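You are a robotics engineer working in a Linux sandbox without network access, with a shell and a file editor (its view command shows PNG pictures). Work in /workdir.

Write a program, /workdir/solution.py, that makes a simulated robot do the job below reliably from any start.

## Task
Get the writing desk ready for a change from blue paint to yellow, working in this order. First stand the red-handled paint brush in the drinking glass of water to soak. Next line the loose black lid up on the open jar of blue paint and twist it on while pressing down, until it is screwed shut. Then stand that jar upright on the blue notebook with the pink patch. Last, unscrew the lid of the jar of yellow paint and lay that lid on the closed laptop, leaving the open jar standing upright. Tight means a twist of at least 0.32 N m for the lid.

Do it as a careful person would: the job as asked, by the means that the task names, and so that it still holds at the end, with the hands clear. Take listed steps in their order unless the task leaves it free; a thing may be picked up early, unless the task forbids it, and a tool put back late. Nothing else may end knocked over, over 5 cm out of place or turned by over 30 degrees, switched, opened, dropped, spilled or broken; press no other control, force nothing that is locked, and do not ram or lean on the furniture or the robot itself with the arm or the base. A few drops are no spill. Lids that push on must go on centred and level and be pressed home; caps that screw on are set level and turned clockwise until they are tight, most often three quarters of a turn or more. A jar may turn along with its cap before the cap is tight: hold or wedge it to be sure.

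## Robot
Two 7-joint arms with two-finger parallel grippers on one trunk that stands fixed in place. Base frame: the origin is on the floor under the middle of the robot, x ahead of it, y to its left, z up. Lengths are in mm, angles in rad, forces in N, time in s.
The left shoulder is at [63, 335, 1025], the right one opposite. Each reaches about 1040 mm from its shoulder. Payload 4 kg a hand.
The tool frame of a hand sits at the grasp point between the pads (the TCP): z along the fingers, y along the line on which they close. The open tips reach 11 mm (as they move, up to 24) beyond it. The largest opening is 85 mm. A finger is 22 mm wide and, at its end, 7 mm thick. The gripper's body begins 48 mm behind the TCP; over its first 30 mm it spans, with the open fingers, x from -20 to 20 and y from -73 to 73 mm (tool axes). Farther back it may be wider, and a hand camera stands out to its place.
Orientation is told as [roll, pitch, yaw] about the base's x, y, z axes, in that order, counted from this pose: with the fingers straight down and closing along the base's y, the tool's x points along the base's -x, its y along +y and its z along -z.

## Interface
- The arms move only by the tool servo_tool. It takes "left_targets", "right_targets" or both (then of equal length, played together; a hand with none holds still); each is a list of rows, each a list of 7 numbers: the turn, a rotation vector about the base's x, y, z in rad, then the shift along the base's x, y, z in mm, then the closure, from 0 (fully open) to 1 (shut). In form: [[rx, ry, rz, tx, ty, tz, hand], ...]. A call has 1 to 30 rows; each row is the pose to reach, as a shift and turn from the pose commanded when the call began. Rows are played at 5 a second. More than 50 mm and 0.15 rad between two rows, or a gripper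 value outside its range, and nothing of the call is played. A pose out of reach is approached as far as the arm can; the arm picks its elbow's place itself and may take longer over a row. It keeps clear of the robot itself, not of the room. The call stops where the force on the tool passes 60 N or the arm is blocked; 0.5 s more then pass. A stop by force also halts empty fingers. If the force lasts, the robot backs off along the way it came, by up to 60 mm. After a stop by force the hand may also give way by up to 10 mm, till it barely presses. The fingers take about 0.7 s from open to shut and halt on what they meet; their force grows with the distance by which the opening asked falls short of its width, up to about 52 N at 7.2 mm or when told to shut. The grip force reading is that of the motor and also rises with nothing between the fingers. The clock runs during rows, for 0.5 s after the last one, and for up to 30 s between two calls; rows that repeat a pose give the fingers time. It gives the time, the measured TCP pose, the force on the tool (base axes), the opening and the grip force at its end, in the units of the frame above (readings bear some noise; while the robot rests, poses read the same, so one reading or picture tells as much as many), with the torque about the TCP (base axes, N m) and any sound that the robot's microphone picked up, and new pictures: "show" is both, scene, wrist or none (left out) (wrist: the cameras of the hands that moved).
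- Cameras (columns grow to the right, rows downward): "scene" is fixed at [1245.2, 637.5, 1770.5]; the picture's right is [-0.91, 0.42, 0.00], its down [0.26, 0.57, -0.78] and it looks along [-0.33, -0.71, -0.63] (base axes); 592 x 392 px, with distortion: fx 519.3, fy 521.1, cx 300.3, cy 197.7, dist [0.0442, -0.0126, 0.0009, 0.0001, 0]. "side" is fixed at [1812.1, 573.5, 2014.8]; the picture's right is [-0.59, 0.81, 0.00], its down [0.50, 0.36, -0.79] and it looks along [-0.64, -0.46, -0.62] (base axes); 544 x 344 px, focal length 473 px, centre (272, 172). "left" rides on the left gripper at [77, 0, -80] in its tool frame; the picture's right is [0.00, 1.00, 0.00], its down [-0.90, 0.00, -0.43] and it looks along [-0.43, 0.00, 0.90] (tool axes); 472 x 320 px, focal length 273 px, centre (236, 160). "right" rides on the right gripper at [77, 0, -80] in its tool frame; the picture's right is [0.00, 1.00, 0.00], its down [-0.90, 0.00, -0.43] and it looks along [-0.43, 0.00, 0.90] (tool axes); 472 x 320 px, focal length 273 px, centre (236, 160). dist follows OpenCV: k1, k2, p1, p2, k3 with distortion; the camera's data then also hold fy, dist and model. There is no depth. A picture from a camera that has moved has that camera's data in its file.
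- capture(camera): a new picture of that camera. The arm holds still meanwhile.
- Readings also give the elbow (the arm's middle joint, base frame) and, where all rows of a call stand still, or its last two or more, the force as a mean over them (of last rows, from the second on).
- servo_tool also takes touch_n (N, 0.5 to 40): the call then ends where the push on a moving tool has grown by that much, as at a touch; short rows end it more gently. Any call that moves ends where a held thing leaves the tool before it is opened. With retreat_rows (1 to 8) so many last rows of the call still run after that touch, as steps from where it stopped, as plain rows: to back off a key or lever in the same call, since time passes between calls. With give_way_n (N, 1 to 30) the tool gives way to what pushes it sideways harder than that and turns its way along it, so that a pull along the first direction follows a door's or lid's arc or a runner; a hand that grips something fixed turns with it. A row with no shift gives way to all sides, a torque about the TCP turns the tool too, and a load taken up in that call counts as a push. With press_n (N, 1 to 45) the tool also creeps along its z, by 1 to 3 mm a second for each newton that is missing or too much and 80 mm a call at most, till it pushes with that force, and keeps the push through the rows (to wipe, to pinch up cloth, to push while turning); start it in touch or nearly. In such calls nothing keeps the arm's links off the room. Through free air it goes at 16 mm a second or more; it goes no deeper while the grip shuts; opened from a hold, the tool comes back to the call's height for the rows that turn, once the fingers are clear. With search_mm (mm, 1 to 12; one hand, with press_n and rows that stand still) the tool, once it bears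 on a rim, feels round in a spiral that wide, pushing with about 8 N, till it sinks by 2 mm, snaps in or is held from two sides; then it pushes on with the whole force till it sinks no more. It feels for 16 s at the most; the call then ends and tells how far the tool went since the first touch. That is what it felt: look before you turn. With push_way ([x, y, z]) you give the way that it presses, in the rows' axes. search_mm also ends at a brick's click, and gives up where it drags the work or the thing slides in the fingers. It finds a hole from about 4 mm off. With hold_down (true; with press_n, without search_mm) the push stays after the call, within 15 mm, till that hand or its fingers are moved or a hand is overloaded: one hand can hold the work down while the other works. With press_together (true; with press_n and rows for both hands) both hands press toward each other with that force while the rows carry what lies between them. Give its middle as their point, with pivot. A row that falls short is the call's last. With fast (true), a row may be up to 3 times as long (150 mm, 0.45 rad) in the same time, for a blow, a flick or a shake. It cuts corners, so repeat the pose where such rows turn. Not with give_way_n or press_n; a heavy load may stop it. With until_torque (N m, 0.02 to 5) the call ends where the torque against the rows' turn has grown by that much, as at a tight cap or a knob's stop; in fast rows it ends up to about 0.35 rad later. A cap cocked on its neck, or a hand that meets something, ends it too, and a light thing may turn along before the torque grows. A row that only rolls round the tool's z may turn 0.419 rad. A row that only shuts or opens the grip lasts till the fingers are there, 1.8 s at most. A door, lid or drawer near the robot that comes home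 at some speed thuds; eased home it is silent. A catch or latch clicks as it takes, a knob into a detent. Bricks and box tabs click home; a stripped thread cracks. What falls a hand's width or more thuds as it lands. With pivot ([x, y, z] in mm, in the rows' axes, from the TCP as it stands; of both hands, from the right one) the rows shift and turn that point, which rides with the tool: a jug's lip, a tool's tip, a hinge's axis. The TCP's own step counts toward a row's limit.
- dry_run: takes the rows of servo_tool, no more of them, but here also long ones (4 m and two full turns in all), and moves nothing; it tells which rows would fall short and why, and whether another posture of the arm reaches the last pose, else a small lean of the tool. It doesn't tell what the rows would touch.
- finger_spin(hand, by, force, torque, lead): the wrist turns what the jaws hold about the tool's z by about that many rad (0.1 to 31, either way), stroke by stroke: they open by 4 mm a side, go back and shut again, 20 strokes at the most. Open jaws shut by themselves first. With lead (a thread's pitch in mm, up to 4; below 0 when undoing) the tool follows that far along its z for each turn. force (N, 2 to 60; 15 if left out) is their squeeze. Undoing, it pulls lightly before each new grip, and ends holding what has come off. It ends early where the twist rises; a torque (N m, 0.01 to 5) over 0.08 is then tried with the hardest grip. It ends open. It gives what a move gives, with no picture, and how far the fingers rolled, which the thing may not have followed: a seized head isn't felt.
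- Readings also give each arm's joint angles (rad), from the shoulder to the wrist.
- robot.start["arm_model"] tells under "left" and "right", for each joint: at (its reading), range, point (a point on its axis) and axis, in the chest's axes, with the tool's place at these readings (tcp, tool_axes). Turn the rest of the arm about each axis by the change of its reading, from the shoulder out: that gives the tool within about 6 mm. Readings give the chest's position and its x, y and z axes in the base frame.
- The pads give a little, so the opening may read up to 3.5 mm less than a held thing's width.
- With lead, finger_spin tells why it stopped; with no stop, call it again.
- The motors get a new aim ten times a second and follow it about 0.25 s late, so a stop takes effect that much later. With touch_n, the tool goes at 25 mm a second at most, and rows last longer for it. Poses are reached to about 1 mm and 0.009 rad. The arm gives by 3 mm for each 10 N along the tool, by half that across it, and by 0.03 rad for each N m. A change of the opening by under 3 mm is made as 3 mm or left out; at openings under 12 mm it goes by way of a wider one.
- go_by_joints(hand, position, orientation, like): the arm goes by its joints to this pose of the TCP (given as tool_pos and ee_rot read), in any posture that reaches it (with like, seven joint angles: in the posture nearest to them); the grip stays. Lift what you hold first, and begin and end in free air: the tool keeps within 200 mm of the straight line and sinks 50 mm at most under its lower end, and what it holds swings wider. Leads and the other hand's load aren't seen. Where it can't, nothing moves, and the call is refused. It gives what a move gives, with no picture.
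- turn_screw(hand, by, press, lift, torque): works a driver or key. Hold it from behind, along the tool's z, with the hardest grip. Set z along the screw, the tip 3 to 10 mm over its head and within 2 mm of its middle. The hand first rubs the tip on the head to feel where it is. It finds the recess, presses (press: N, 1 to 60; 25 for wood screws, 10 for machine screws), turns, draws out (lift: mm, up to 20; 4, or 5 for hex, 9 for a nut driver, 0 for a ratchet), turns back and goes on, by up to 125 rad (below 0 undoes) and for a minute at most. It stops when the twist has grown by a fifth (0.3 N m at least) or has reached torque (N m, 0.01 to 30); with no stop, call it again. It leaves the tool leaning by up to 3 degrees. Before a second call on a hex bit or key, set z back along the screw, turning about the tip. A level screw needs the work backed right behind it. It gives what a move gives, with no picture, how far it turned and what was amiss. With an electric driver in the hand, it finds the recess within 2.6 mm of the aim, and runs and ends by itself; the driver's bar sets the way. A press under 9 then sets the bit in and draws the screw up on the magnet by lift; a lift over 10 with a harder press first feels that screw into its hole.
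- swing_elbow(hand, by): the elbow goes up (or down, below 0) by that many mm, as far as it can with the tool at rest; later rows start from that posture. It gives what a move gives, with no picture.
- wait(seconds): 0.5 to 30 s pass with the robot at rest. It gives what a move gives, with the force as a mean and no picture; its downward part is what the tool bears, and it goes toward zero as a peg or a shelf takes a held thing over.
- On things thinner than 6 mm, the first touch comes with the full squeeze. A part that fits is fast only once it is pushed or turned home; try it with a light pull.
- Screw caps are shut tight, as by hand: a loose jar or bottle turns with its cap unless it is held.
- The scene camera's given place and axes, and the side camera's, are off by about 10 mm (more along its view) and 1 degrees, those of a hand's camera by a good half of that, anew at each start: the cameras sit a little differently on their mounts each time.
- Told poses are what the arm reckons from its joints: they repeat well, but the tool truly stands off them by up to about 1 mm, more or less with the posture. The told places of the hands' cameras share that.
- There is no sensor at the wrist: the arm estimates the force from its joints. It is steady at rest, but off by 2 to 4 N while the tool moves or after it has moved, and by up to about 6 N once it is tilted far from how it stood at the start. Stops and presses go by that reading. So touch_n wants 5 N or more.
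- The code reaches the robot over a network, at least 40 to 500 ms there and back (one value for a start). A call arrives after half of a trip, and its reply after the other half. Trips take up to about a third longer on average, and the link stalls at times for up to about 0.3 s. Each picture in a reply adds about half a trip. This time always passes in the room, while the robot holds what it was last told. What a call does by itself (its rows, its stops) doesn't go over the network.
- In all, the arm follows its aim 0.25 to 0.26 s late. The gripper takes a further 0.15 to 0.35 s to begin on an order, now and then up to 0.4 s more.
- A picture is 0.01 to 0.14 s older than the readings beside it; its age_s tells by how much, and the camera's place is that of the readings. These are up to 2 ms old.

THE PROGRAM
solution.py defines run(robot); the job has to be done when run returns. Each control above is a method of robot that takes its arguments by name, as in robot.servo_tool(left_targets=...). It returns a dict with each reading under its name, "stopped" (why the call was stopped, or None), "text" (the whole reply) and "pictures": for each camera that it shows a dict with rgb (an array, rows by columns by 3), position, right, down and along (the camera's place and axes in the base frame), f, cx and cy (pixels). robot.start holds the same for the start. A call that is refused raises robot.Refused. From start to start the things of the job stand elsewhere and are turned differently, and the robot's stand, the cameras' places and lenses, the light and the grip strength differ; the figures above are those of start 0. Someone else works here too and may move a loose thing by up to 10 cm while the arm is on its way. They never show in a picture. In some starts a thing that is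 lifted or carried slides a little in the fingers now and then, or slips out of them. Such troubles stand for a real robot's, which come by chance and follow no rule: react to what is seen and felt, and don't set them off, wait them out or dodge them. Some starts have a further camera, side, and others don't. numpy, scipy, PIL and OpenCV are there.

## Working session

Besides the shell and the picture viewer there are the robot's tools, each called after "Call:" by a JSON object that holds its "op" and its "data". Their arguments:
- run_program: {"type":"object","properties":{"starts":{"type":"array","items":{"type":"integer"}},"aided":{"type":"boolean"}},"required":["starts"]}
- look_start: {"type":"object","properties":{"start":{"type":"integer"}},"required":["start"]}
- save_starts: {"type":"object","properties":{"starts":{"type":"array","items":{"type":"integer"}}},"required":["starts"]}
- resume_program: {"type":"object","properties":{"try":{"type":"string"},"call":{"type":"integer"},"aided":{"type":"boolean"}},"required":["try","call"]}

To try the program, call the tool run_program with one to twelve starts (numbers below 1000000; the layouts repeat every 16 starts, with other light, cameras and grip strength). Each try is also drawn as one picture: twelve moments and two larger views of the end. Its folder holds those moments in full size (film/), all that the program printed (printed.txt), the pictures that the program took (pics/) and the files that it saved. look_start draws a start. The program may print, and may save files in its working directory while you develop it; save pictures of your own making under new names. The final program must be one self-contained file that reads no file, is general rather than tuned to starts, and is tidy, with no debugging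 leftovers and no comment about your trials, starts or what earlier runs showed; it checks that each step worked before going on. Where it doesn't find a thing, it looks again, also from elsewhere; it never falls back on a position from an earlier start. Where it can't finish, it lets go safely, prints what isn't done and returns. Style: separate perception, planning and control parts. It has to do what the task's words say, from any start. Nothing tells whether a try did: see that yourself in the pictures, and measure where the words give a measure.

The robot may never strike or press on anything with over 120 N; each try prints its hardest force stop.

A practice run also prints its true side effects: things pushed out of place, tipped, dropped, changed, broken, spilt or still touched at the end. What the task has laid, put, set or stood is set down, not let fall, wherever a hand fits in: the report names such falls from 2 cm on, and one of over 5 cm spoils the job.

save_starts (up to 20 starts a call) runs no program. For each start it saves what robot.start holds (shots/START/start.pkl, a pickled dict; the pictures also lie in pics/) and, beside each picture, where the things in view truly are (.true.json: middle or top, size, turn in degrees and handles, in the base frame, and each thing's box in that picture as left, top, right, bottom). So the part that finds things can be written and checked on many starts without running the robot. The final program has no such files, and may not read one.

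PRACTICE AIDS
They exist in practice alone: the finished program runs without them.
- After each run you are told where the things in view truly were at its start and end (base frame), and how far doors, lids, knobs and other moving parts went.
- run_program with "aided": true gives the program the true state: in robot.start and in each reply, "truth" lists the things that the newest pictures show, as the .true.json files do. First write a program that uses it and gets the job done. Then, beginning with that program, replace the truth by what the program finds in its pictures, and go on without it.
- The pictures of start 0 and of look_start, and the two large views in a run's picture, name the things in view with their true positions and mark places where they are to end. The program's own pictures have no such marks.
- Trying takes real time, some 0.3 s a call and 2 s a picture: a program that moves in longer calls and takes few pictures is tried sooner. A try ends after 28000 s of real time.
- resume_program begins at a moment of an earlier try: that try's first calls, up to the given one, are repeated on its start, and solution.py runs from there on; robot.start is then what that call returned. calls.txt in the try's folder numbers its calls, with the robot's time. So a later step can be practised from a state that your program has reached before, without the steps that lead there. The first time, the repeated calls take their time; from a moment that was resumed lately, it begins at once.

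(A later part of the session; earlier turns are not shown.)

```bash
cd /workdir; cat dev/src/p6*; cat dev/src/p3*
```

```text
# ======================================================================================
# The job
# ======================================================================================

class Job:
    ATTEMPTS = 7  # for each step

    def __init__(self, robot):
        self.hands = Hands(robot)
        self.lid_tight = self.lid_laid = False
        self.steps = [("stand the brush in the glass", self.brush_soaks, self.soak_brush),
                      ("screw the lid onto the blue jar", lambda: self.lid_tight, self.close_blue_jar),
                      ("stand the blue jar on the notebook", self.jar_on_notebook, self.shelve_blue_jar),
                      ("lay the yellow jar's lid on the laptop", self.yellow_jar_open, self.open_yellow_jar)]

    @property
    def world(self):
        return self.hands.world

    def brush_soaks(self):
        return self.world.brush is not None and self.world.brush.standing

    def jar_on_notebook(self):
        return self.lid_tight and self.world.notebook.inset(self.world.blue_jar) > JAR_RADIUS

    def yellow_jar_open(self):
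        return self.lid_laid and "yellow_jar" not in self.world.capped

    def wanted(self, world):
        """The things that have to show on the desk."""
        jar = "yellow_jar" if self.lid_tight else "blue_jar"
        loose = ["lid"] if jar not in world.capped and not self.lid_laid else []
        return ["notebook", "laptop", "brush", "glass", "blue_jar", "yellow_jar", *loose]

    def find_station(self, name, tilts):
        """Make room, as far as needed, for both hands to work on a jar."""
        def fetched():
            return plan_station(self.world, name, tilts) or (
                self.hands.carry(name, lambda feet: station_costs(self.world, name, tilts, feet))
                and plan_station(self.world, name, tilts))

        station = fetched()
        if not station and self.world.lid is not None and self.world.notebook.inset(self.world.lid) < 0:
            station = self.hands.carry("lid", lambda feet: slab_costs(self.world.notebook, feet)) and fetched()
        if not station and not self.brush_soaks():
            station = self.hands.carry("glass", lambda feet: glass_costs(self.world, name, feet)) and fetched()
        if not station:
            raise Trouble(f"there is no room to work on the {name.replace('_', ' ')}")
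        return station

    def soak_brush(self):
        """The blue jar is made accessible first, since the standing brush may bar the way to it."""
        hands, brush = self.hands, self.world.brush
        grip = brush_grip(brush.foot, brush.heading)
        if brush_room(hands.obstacles(hands.right, "brush"), grip) < 0:
            hands.fetch_brush()
        elif not self.lid_tight and not plan_station(self.world, "blue_jar", [0.0]):
            self.find_station("blue_jar", [0.0])
        else:
            hands.stand_brush(plan_lean(self.world, brush.mapped(grip.to_own)), hands.take_brush())

    def close_blue_jar(self):
        hands, station = self.hands, self.find_station("blue_jar", [0.0])
        hands.hold_jar("blue_jar", station)
        jar = self.world.blue_jar
        if "blue_jar" in self.world.capped:
            hands.unscrew(jar, station)
        else:
            grips = free_grips(UPRIGHT_LID_HANDLE, self.world.lid, hands.obstacles(hands.right, "lid"))
            if not grips:
                raise Trouble("there is no room to take the lid")
            hands.take("lid", LID_HANDLE, grips[0])
        hands.travel(hands.right, neck_grip(jar, station.sweep[1], 0.0).shifted(30 * UP))
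        hands.seat_lid(jar)
        hands.load, self.world.lid, self.world.capped = None, None, self.world.capped | {"blue_jar"}
        if hands.screw_on(jar, station) < 0.5 * np.pi:
            raise Trouble("the lid is stuck askew on the jar")
        self.lid_tight = True
        hands.release(LID_OPENING)
        hands.free_jar()

    def shelve_blue_jar(self):
        if not self.hands.carry("blue_jar", lambda feet: slab_costs(self.world.notebook, feet)):
            raise Trouble("there is no way for the blue jar to the notebook")

    def open_yellow_jar(self):
        hands = self.hands
        if "yellow_jar" in self.world.capped:
            enough = tilt_for_laptop(self.world)
            station = self.find_station("yellow_jar", sorted(np.arange(0, 37, 6) * DEG, key=lambda tilt: (tilt < enough, tilt)))
            hands.hold_jar("yellow_jar", station)
            hands.unscrew(self.world.yellow_jar, station)
            self.world.capped -= {"yellow_jar"}
            hands.free_jar()

        def lay_lid():
            return hands.carry("lid", lambda feet: slab_costs(self.world.laptop, feet))

        if not (lay_lid() or hands.carry("lid", lambda feet: regrip_costs(self.world, feet)) and lay_lid()):
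            raise Trouble("there is no way for the lid to the laptop")
        self.lid_laid = True

    def undone(self):
        return [(words, action) for words, done, action in self.steps if not done()]

    def give_up(self, trouble):
        print(f"Stopping: {trouble}.")
        try:
            self.hands.let_go()
        except Trouble as further:
            print(f"The hands are not clear: {further}.")
        print("Not done: " + "; ".join(words for words, _ in self.undone()) + ".")

    def work(self):
        """Do the first step that is not done and look the desk over, until none is left."""
        self.hands.get_ready()
        self.hands.survey(self.wanted)
        attempts = {words: 0 for words, _, _ in self.steps}
        while self.undone():
            words, action = self.undone()[0]
            attempts[words] += 1
            if attempts[words] > self.ATTEMPTS:
                raise Trouble(f"{self.ATTEMPTS} attempts to {words} have failed")
            try:
                action()
            except Trouble as trouble:
                print(f"While trying to {words}: {trouble}.")
                self.hands.let_go()
            self.hands.survey(self.wanted)


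def run(robot):
    job = Job(robot)
    try:
        job.work()
        print("All steps are done.")
    except Trouble as trouble:
        job.give_up(trouble)


# ======================================================================================
# Planning: clearance, grips, routes and the place where a jar is worked on
# ======================================================================================

SHOULDERS = {"left": np.array([63.0, 335.0, 1025.0]), "right": np.array([63.0, -335.0, 1025.0])}
WRIST_TO_TOOL, ARM_SPAN = 309.3, (270.0, 726.0)  # the span is from shoulder to wrist
HEADINGS = np.arange(-130, 111, 5) * DEG  # those that the right wrist turns to
AMPLE = 20.0  # more clearance than this makes no difference
STANDOFF = 90.0  # a hand takes its last look from so far behind a grip
JAR_OPENING, LID_OPENING, BRUSH_OPENING, REGRIP_OPENING = 78.0, 66.0, 36.0, 61.0
BRUSH_GRIP, BRUSH_LEAN = 55.0, 15 * DEG  # where it is held, from its middle; how it leans into the glass
BRUSH_HOVER = 140.0  # from so high up it is let down into the glass
CELL, CARRY_LIFTS = 14.0, np.array([16.0, 30.0, 90.0, 150.0])  # the lattice on which things are carried

BULK = {"lid": (LID_RADIUS, LID_HEIGHT), "glass": (GLASS_RADIUS + 2, GLASS_HEIGHT + 2),  # radius and height
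        "blue_jar": (JAR_RADIUS, CAPPED_HEIGHT), "yellow_jar": (JAR_RADIUS, CAPPED_HEIGHT)}

# Low and high corners (along, deep, height) in the desk's frame, with room to spare
DESK_TOP = [(0, 0, 600), (1400, 440, MAT_Z)]
FURNITURE = [[(-5, 235, 700), (255, 440, 810)],  # tray
             [(-10, 260, 700), (120, 440, 1400)],  # lamp's arm
             [(0, 215, 1095), (240, 440, 1400)],  # lamp's head
             [(-400, 412, 700), (1400, 600, 1800)],  # wall, with what hangs on it
             [(-400, 352, 1095), (1400, 600, 1800)],  # shelves
             [(-600, -120, 600), (-120, 600, 1070)],  # window sill and plants
             [(950, 0, 700), (1400, 440, 920)],  # far end of the desk
             [(370, -590, 400), (870, -395, 950)]]  # chair's back


def reachable(side, poses):
    span = length(poses.backed(WRIST_TO_TOOL).p - SHOULDERS[side])
    return (span > ARM_SPAN[0]) & (span < ARM_SPAN[1])


def rings(middles, radius):
    return (middles[:, None] + radius * level(np.arange(12) * 30 * DEG)).reshape(-1, 3)


@lru_cache(maxsize=None)
def hand_points(opening):
    """Points on the outside of hand and wrist, in the tool's frame."""
    points = [rings(-np.arange(95, 200, 26)[:, None] * UP, 40), rings(-np.arange(230, 370, 33)[:, None] * UP, 50)]
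    for low, high in hand_boxes(opening):
        steps = (np.linspace(a, b, 2 + int((b - a) / 24)) for a, b in zip(low, high))
        points.append(np.stack(np.meshgrid(*steps), -1).reshape(-1, 3))
    return np.concatenate(points)


def outline_of(name, foot):
    """Points on the outside of a round thing."""
    radius, height = BULK[name]
    return rings(foot + np.linspace(0, height, 2 + int(height / 30))[:, None] * UP, radius)


def distance_from(gaps):
    """The signed distance from a solid, given the gap along each of its axes."""
    return length(np.maximum(gaps, 0)) + np.minimum(gaps.max(-1), 0)


def gaps_from(clouds, boxes, rounded=False):
    """How near each cloud of points comes to some boxes, or to the upright cylinders that fill them."""
    gaps = np.full(len(clouds), 2 * AMPLE)
    spans = [(clouds.min(axis) - 2 * AMPLE, clouds.max(axis) + 2 * AMPLE) for axis in (1, 0)]
    for low, high in np.float32(boxes):
        near_clouds, near_points = (np.all((most > low) & (least < high), -1) for least, most in spans)
        offsets, half = abs(clouds[near_clouds][:, near_points] - (low + high) / 2), (high - low) / 2
        if rounded:
            offsets, half = np.stack([length(offsets[..., :2]), offsets[..., 2]], -1), half[1:]
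        gaps[near_clouds] = np.minimum(gaps[near_clouds], distance_from(offsets - half).min(-1, initial=np.inf))
    return gaps


class Obstacles:
    """What a hand and its load keep clear of. Tops that things rest on may be come close to."""

    MARGIN, TOP_MARGIN = 5.0, 1.5

    def __init__(self, world, without=(), hand=None):
        self.desk = world.desk
        desk = Frame(at_height(world.desk.corner, 0), np.stack([world.desk.along, level(world.desk.inward), UP], -1))
        self.tops, self.blocks, self.posts = [(desk, [DESK_TOP])], [(desk, FURNITURE)], []
        for slab in (world.notebook, world.laptop):
            if slab is not None:
                half = np.array(slab.size) / 2 + self.MARGIN
                frame = Frame(slab.top, Rotation.from_rotvec(slab.heading * UP).as_matrix())
                self.tops.append((frame, [[(*-half, -30), (*half, 0)]]))
        for name, (radius, height) in BULK.items():
            foot = getattr(world, name)
            if name not in without and foot is not None:
                self.posts.append((foot - (radius, radius, 0), foot + (radius, radius, height)))
        if "brush" not in without and world.brush is not None:
            start, size = (140, 16) if world.brush.standing else (0, 8)
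            self.posts += [(point - size, point + size) for point in world.brush.at(np.arange(start, BRUSH_LENGTH + 1, 20))]
        if hand is not None:
            pose, opening = hand
            self.blocks.append((pose, np.r_[hand_boxes(opening), WRIST_BOXES]))

    def clearance(self, poses, points):
        """The room left round points of the tool's frame at each pose; below 0 is too near."""
        clouds = poses.to_base(points).reshape(-1, len(points), 3)
        room, above = (np.min([gaps_from(np.float32(frame.to_own(clouds)), boxes) for frame, boxes in solids], 0)
                       for solids in (self.blocks, self.tops))
        room = np.minimum(room, gaps_from(np.float32(clouds), self.posts, rounded=True)) - self.MARGIN
        return np.where(above < self.TOP_MARGIN, above - self.TOP_MARGIN, np.minimum(room, AMPLE)).reshape(poses.heading.shape)

    def room(self, side, poses, points):
        """As clearance, with poses out of the arm's reach counted as blocked."""
        room, within = np.full(poses.heading.shape, -np.inf), reachable(side, poses)
        if within.any():
            room[within] = self.clearance(poses[within], points)
        return room

    def approach_room(self, side, grips, opening, standoff=STANDOFF):
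        """The least room of an open hand on its way in to each grip."""
        return np.min([self.room(side, grips.backed(back), hand_points(opening))
                       for back in np.linspace(0, standoff, 4)], 0)


def jar_grip(foot, heading, tilt):
    return Pose(foot + 37 * UP, heading, tilt)


def pinch(foot, heading, tilt, width, rise):
    """The upright through a point runs between the pads near their lowest edge, which is so much above it."""
    pose, across = Pose(foot, heading, tilt), 11 * np.minimum(1, np.asarray(tilt) / (45 * DEG))[..., None]
    rise = rise + (11 - across) * np.sin(pose.tilt)[..., None]
    return pose.shifted(across * pose.R[..., 0] + rise * UP).backed(tip_reach(width))


def lid_grip(foot, heading, tilt):
    return pinch(foot, heading, tilt, 2 * LID_RADIUS, 2.5)


def brush_grip(foot, heading, place=BRUSH_GRIP, turn=0.0, tilt=0.0):
    """A grip so far from the middle of a lying brush. Unless turned, the camera faces the handle's end."""
    return pinch(foot + np.asarray(place)[..., None] * level(heading), wrapped(heading + turn), tilt, 2 * BRUSH_RADIUS, 1.2)


def holding_grip(foot, heading):
    """The left hand lies nearly level round a jar, with its camera hanging beyond the desk's edge."""
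    return Pose(foot + 27 * UP - 8 * level(heading), heading + np.pi, -85 * DEG)


def neck_grip(foot, heading, tilt):
    return lid_grip(lid_on(foot), heading, tilt)


def glass_grip(foot, heading, tilt):
    return Pose(foot + 52 * UP, heading, tilt)


@dataclass(frozen=True)
class Handle:
    """A way for the right hand to take a round thing."""
    grip: callable
    opening: float  # on the way in
    width: float
    tilts: tuple  # the least and the most, in degrees


LID_HANDLE = Handle(lid_grip, LID_OPENING, 50.0, (0, 60))
UPRIGHT_LID_HANDLE = replace(LID_HANDLE, tilts=(0, 0))
JAR_HANDLES = Handle(jar_grip, JAR_OPENING, 58.0, (0, 60)), Handle(neck_grip, LID_OPENING, 47.0, (0, 44))
HANDLES = {"lid": [LID_HANDLE], "blue_jar": JAR_HANDLES, "yellow_jar": JAR_HANDLES,
           "glass": [Handle(glass_grip, FULL_OPENING, 72.0, (72, 80))]}


def lid_on(jar):
    """The foot of a lid that is screwed onto this jar."""
    return jar + (CAPPED_HEIGHT - LID_HEIGHT) * UP


def looking_pose(target, heading, tilt, distance):
    """The pose from which a hand's camera has the target in the middle of its picture."""
    pose = Pose(target, heading, tilt)
    return pose.shifted(-pose.R @ (np.array([77.0, 0, -80]) + distance * np.array([-0.43, 0, 0.903])))


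def parking_pose(desk):
    """The left hand waits in front of the desk, and its camera overlooks it."""
    return Pose(desk.point(500, -170, 1030), desk.inward + 165 * DEG, -55 * DEG)


def plan_travel(side, start, goal, obstacles, points):
    """Waypoints of a short way with a stop above or behind each end, roomier away from the ends."""
    ends = [(end.p, float(obstacles.clearance(end, points))) for end in (start, goal)]

    def stops(end):
        home, front = unit(at_height(SHOULDERS[side] - end.p, 0)), -level(obstacles.desk.inward)
        return [end.shifted(rise * UP + pulled) for rise in (0, 50, 110, 180, 260)
                for pulled in (0, 70 * home, 180 * home, 70 * front, 160 * front)]

    def free(leg, growth, most):
        poses = sampled(leg, 12, 0.08)
        needed = np.min([np.minimum(room + growth * length(poses.p - end), most) for end, room in ends], 0) - 0.5
        within = reachable(side, poses) | (length(poses.p - start.p) < 25)
        return within.all() and np.all(obstacles.clearance(poses, points) >= needed)

    for demands in ((0.1, AMPLE), (0.05, 8.0), (0.0, 0.0)):
        firsts = [stop for stop in stops(start) if free((start, stop), *demands)]
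        lasts = [stop for stop in stops(goal) if free((stop, goal), *demands)]
        for leg in sorted(itertools.product(firsts, lasts),
                          key=lambda leg: length(np.diff([start.p, leg[0].p, leg[1].p, goal.p], axis=0)).sum()):
            if free(leg, *demands):
                return [*leg, goal]
    raise Trouble(f"there is no free way for the {side} hand")


def free_grips(handle, foot, obstacles):
    """A few free grips, from upright to slanting, that are roomy and easy on the wrist."""
    grips = []
    for least in range(handle.tilts[0], handle.tilts[1] + 1, 12):
        poses = handle.grip(foot, *np.meshgrid(HEADINGS, np.arange(least, min(least + 8, handle.tilts[1]) + 1, 4) * DEG))
        room = obstacles.approach_room("right", poses, handle.opening)
        merit = np.where(room >= 0, room - 0.04 * abs(poses.heading / DEG + 10) - 0.1 * poses.tilt / DEG, -np.inf)
        if room.max() >= 0:
            grips.append(poses[peak(merit)])
    return grips


@dataclass
class Carry:
    """How a round thing is taken, the waypoints of the hand, and where the thing's foot ends."""
    name: str
    handle: Handle
    grip: Pose
    route: list = None
    foot: np.ndarray = None


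def plan_carry(world, name, cost_of, obstacles, grip=None):
    """A low way for a round thing to a good place, so that it would not fall far if it slipped.

    cost_of(feet) rates the places, inf where one will not do. The grip is chosen unless the thing
    is held already. Gives a Carry, or None.
    """
    foot = getattr(world, name)
    cells = [steps_through(here, *span, CELL) for here, span in zip(world.desk.coordinates(foot), ((35, 900), (34, 400)))]
    feet = world.desk.point(*np.meshgrid(*cells, indexing="ij"))
    feet[..., 2] = world.surface(feet)
    costs = cost_of(feet)
    if not np.isfinite(costs).any():
        return None
    choices = [Carry(name, handle, pose) for handle in HANDLES[name]
               for pose in ([grip] if grip else free_grips(handle, foot, obstacles))]
    for height, choice in itertools.product(np.unique(np.maximum(MAT_Z + CARRY_LIFTS, foot[2] + 8)), choices):
        carry = search_lattice(choice, foot, obstacles, feet, costs, height)
        if carry:
            return carry
    return None


def steps_through(here, low, high, step):
    """Evenly spaced values from about low to about high, one of which is the given one."""
    return here + step * np.arange(min(0, int((low - here) / step)), max(0, int((high - here) / step)) + 1)


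def search_lattice(carry, foot, obstacles, feet, costs, height):
    """The cheapest way at this height over a lattice of headings and places, or None."""
    grip, handle = carry.grip, carry.handle
    points = np.r_[hand_points(handle.width), grip.to_own(outline_of(carry.name, foot))]
    turns = steps_through(0.0, *(HEADINGS[[0, -1]] - grip.heading) * (carry.name != "glass"), 15 * DEG)
    landed = grip.turned(turns[:, None, None], foot).shifted(feet - foot)
    goals = np.broadcast_to(np.isfinite(costs), landed.heading.shape).copy()
    goals[goals] = obstacles.room("right", landed[goals].shifted(3 * UP), points) >= 0
    goals[goals] = obstacles.approach_room("right", landed[goals], handle.opening) >= 1
    if not goals.any():
        return None
    poses = landed.shifted((height - feet[..., 2:]) * UP)
    room = np.array([obstacles.room("right", poses[turn], points) for turn in range(len(turns))])
    origin = (np.argmin(abs(turns)), *peak(-apart(feet, foot)))
    room[origin] = max(room[origin], 0)
    distances, previous = shortest_ways(room, origin, (2 * CELL, CELL, CELL))
    totals = np.where(goals, distances + costs, np.inf)
    if not np.isfinite(totals.min()):
        return None
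    nodes = [np.argmin(totals)]
    while previous[nodes[0]] >= 0:
        nodes.insert(0, previous[nodes[0]])
    route, end = poses[np.unravel_index(nodes, room.shape)], feet[peak(-totals)[1:]]
    lowered = route.shifted(min(0.0, end[2] + CARRY_LIFTS[0] - height) * UP)
    descent = max(np.flatnonzero(obstacles.room("right", lowered, points) < 4), default=-1) + 1
    return replace(carry, route=[*route[:descent + 1], *lowered[descent:]], foot=end)


def shortest_ways(room, origin, spacing):
    """Distances from the origin through the free nodes of a lattice; narrow places count more."""
    index, toll = np.arange(room.size).reshape(room.shape), 1 + 4 * ramp(room.ravel(), AMPLE, 0)
    starts, ends, weights = [], [], []
    for move in ((1, 0, 0), (0, 1, 0), (0, 0, 1), (0, 1, 1), (0, 1, -1)):
        a, b = (index[tuple(slice(max(0, -way * d), size - max(0, way * d)) for d, size in zip(move, room.shape))].ravel()
                for way in (1, -1))
        free = (room.flat[a] >= 0) & (room.flat[b] >= 0)
        starts.append(a[free])
        ends.append(b[free])
        weights.append(length(np.multiply(move, spacing)) * (toll[a] + toll[b])[free] / 2)
    graph = sparse.csr_matrix((np.concatenate(weights), (np.concatenate(starts), np.concatenate(ends))), (room.size,) * 2)
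    distances, previous = dijkstra(graph, False, index[tuple(origin)], return_predecessors=True)
    return distances.reshape(room.shape), previous


def slab_costs(slab, feet):
    """Rates places on a slab: well inside its outline, and the nearer to its middle the better."""
    return np.where(slab.inset(feet) >= 42, 12 * np.maximum(0, 80 - slab.inset(feet)), np.inf)


@dataclass
class Station:
    """How a jar is worked on where it stands: the left hand's grip, the right hand's tilt and sweep."""
    hold: Pose
    tilt: float
    sweep: tuple  # the lowest and the highest heading

    @property
    def span(self):
        return self.sweep[1] - self.sweep[0]


def plan_station(world, name, tilts):
    """The station with the first of the tilts that leaves a useful sweep; None if there is none."""
    jar = getattr(world, name)
    holds = holding_grip(jar, world.desk.inward + np.array([0, -12, 12, -24, 24]) * DEG)
    room = Obstacles(world, [name]).approach_room("left", holds, JAR_OPENING)
    if room.max() < 0:
        return None
    hold = holds[np.argmax(np.minimum(room, 6))]
    holder = hold, 2 * JAR_RADIUS
    if name not in world.capped and not free_grips(UPRIGHT_LID_HANDLE, world.lid, Obstacles(world, ["lid"], holder)):
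        return None
    obstacles = Obstacles(world, [name], holder)
    for tilt in tilts:
        runs, count = ndimage.label(obstacles.approach_room("right", neck_grip(jar, HEADINGS, tilt), LID_OPENING) >= 1)
        if count:
            run = HEADINGS[runs == 1 + np.argmax(np.bincount(runs)[1:])]
            run = np.sort(run[np.argsort(abs(run + 10 * DEG))[:25]])
            if run[-1] - run[0] > 38 * DEG:
                return Station(hold, tilt, (run[0], run[-1]))
    return None


def station_costs(world, name, tilts, feet):
    """Rates places near the front edge by the sweep that the right hand would have there."""
    along, deep = world.desk.coordinates(feet)
    costs = np.full(along.shape, np.inf)
    for cell in zip(*np.nonzero((deep > 58) & (deep < 88) & (along > 250) & (along < 650))):
        station = plan_station(replace(world, **{name: feet[cell]}), name, tilts)
        if station:
            costs[cell] = 2 * (120 - station.span / DEG)
    return costs


def glass_costs(world, name, feet):
    """Rates places close to the glass's own by the room that they leave for the hand at a jar."""
    jar = getattr(world, name)
    hand = jar + 50 * unit(at_height(SHOULDERS["right"] - jar, 0))
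    return np.where((apart(feet, world.glass) < 44.5) & (feet[..., 2] == MAT_Z), -20 * apart(feet, hand), np.inf)


def tilt_for_laptop(world):
    """The least tilt of a grip on the lid with which the right hand reaches onto the laptop."""
    feet = world.desk.grid((300, 900), (34, 400), 8, LAPTOP_Z)
    feet = feet[world.laptop.inset(feet) > 52]
    headings = heading_of(feet - SHOULDERS["right"])
    tilts = np.arange(0, 61, 6) * DEG
    return min((tilt for tilt in tilts if reachable("right", lid_grip(feet, headings, tilt)).any()), default=tilts[-1])


def regrip_costs(world, feet):
    """Rates places on the mat where the lid can be taken anew, with a grip that reaches the laptop."""
    grips = lid_grip(feet, heading_of(feet - SHOULDERS["right"]), tilt_for_laptop(world))
    room = Obstacles(world, ["lid"]).approach_room("right", grips, LID_OPENING)
    along, deep = world.desk.coordinates(feet)
    free = (room >= 8) & (along > 270) & (deep > 70) & (world.laptop.inset(feet) < -55)
    return np.where(free, -0.5 * world.laptop.inset(feet), np.inf)


def brush_points(brush):
    return brush.at(np.linspace(0, BRUSH_LENGTH, 25))


def brush_room(obstacles, grips):
    """The room of the open hand on its way in to each grip; none where the wrist does not turn so far."""
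    turnable = (grips.heading >= HEADINGS[0]) & (grips.heading <= HEADINGS[-1])
    return np.where(turnable, obstacles.approach_room("right", grips, BRUSH_OPENING), -np.inf)


def gripped_brush(brush, place, turn):
    """A lying brush once the closing fingers have swung it into line."""
    heading = brush.heading + wrapped(2 * turn) / 2
    return brush_at(brush.foot + place * (level(brush.heading) - level(heading)), heading)


def plan_brush_fetch(world, obstacles):
    """For a brush that lies awkwardly: a grip (place, turn, tilt), and the pose that lays it on the notebook."""
    brush, notebook = world.brush, world.notebook
    places, turns, tilts = np.meshgrid(np.arange(-60, 61, 20), np.add.outer([0, 180], np.arange(-45, 46, 15)) * DEG,
                                       np.arange(0, 56, 5) * DEG)
    room = brush_room(obstacles, brush_grip(brush.foot, brush.heading, places, turns, tilts))
    merit = np.where(room >= 0, room - 0.1 * abs(places) - 0.2 * (abs(wrapped(2 * turns)) + tilts) / DEG, -np.inf)
    feet = notebook.top + square_grid(60, 20).reshape(-1, 1, 3)
    feet, headings = feet[notebook.inset(feet[:, 0]) > 40], HEADINGS[::2]
    handy = brush_room(obstacles, brush_grip(feet, headings))
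    for choice in np.argsort(-merit, None)[:min(np.sum(room >= 0), 60)]:
        place, turn, tilt = places.flat[choice], turns.flat[choice], tilts.flat[choice]
        grip = brush_grip(brush.foot, brush.heading, place, turn, tilt)
        points = grip.to_own(brush_points(gripped_brush(brush, place, turn)))
        landings = brush_grip(feet, headings, place, turn - wrapped(2 * turn) / 2, tilt)
        free = np.min([handy, brush_room(obstacles, landings), obstacles.clearance(landings, points)], 0)
        if free.max() >= 0 and obstacles.clearance(grip.shifted(15 * UP), points) >= 0:
            ease = np.minimum(free, 12) + 0.05 * notebook.inset(feet) - 0.04 * abs(landings.heading / DEG + 20)
            return (place, turn, tilt), landings[peak(np.where(free >= 0, ease, -np.inf))]
    raise Trouble("the brush lies out of reach")


def soaking_pose(glass, heading, held):
    """The hand's pose with the tip of the brush (given in the tool's frame) just over the glass's floor."""
    tip = glass + (GLASS_FLOOR + 3) * UP - 5 * level(heading)
    pose = Pose(tip, heading, np.pi / 2 - BRUSH_LEAN - np.arctan2(-held.axis[2], held.axis[0]))
    return pose.shifted(-pose.R @ held.tip)


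def plan_lean(world, held):
    """The heading toward which the brush is to lean in the glass: away from the work to come."""
    headings = np.arange(-70, 61, 5) * DEG
    poses, obstacles = soaking_pose(world.glass, headings, held), Obstacles(world, ["brush", "glass"])
    points = np.r_[hand_points(BRUSH_OPENING), brush_points(held)]
    room = np.min([obstacles.room("right", poses.shifted(rise * UP), points) for rise in (0, BRUSH_HOVER / 2, BRUSH_HOVER)]
                  + [obstacles.approach_room("right", poses, BRUSH_OPENING)], 0)
    ends = world.glass + 90 * level(headings)
    away = sum(np.minimum(apart(ends, jar), 200) for jar in (world.blue_jar, world.yellow_jar))
    merit = np.where(room >= 0, 5 * room + away + 0.5 * np.minimum(world.desk.coordinates(ends)[1], 280), -np.inf)
    if not np.isfinite(merit.max()):
        raise Trouble("there is no room for the hand at the glass")
    return headings[np.argmax(merit - 0.2 * abs(headings / DEG + 10))]
```

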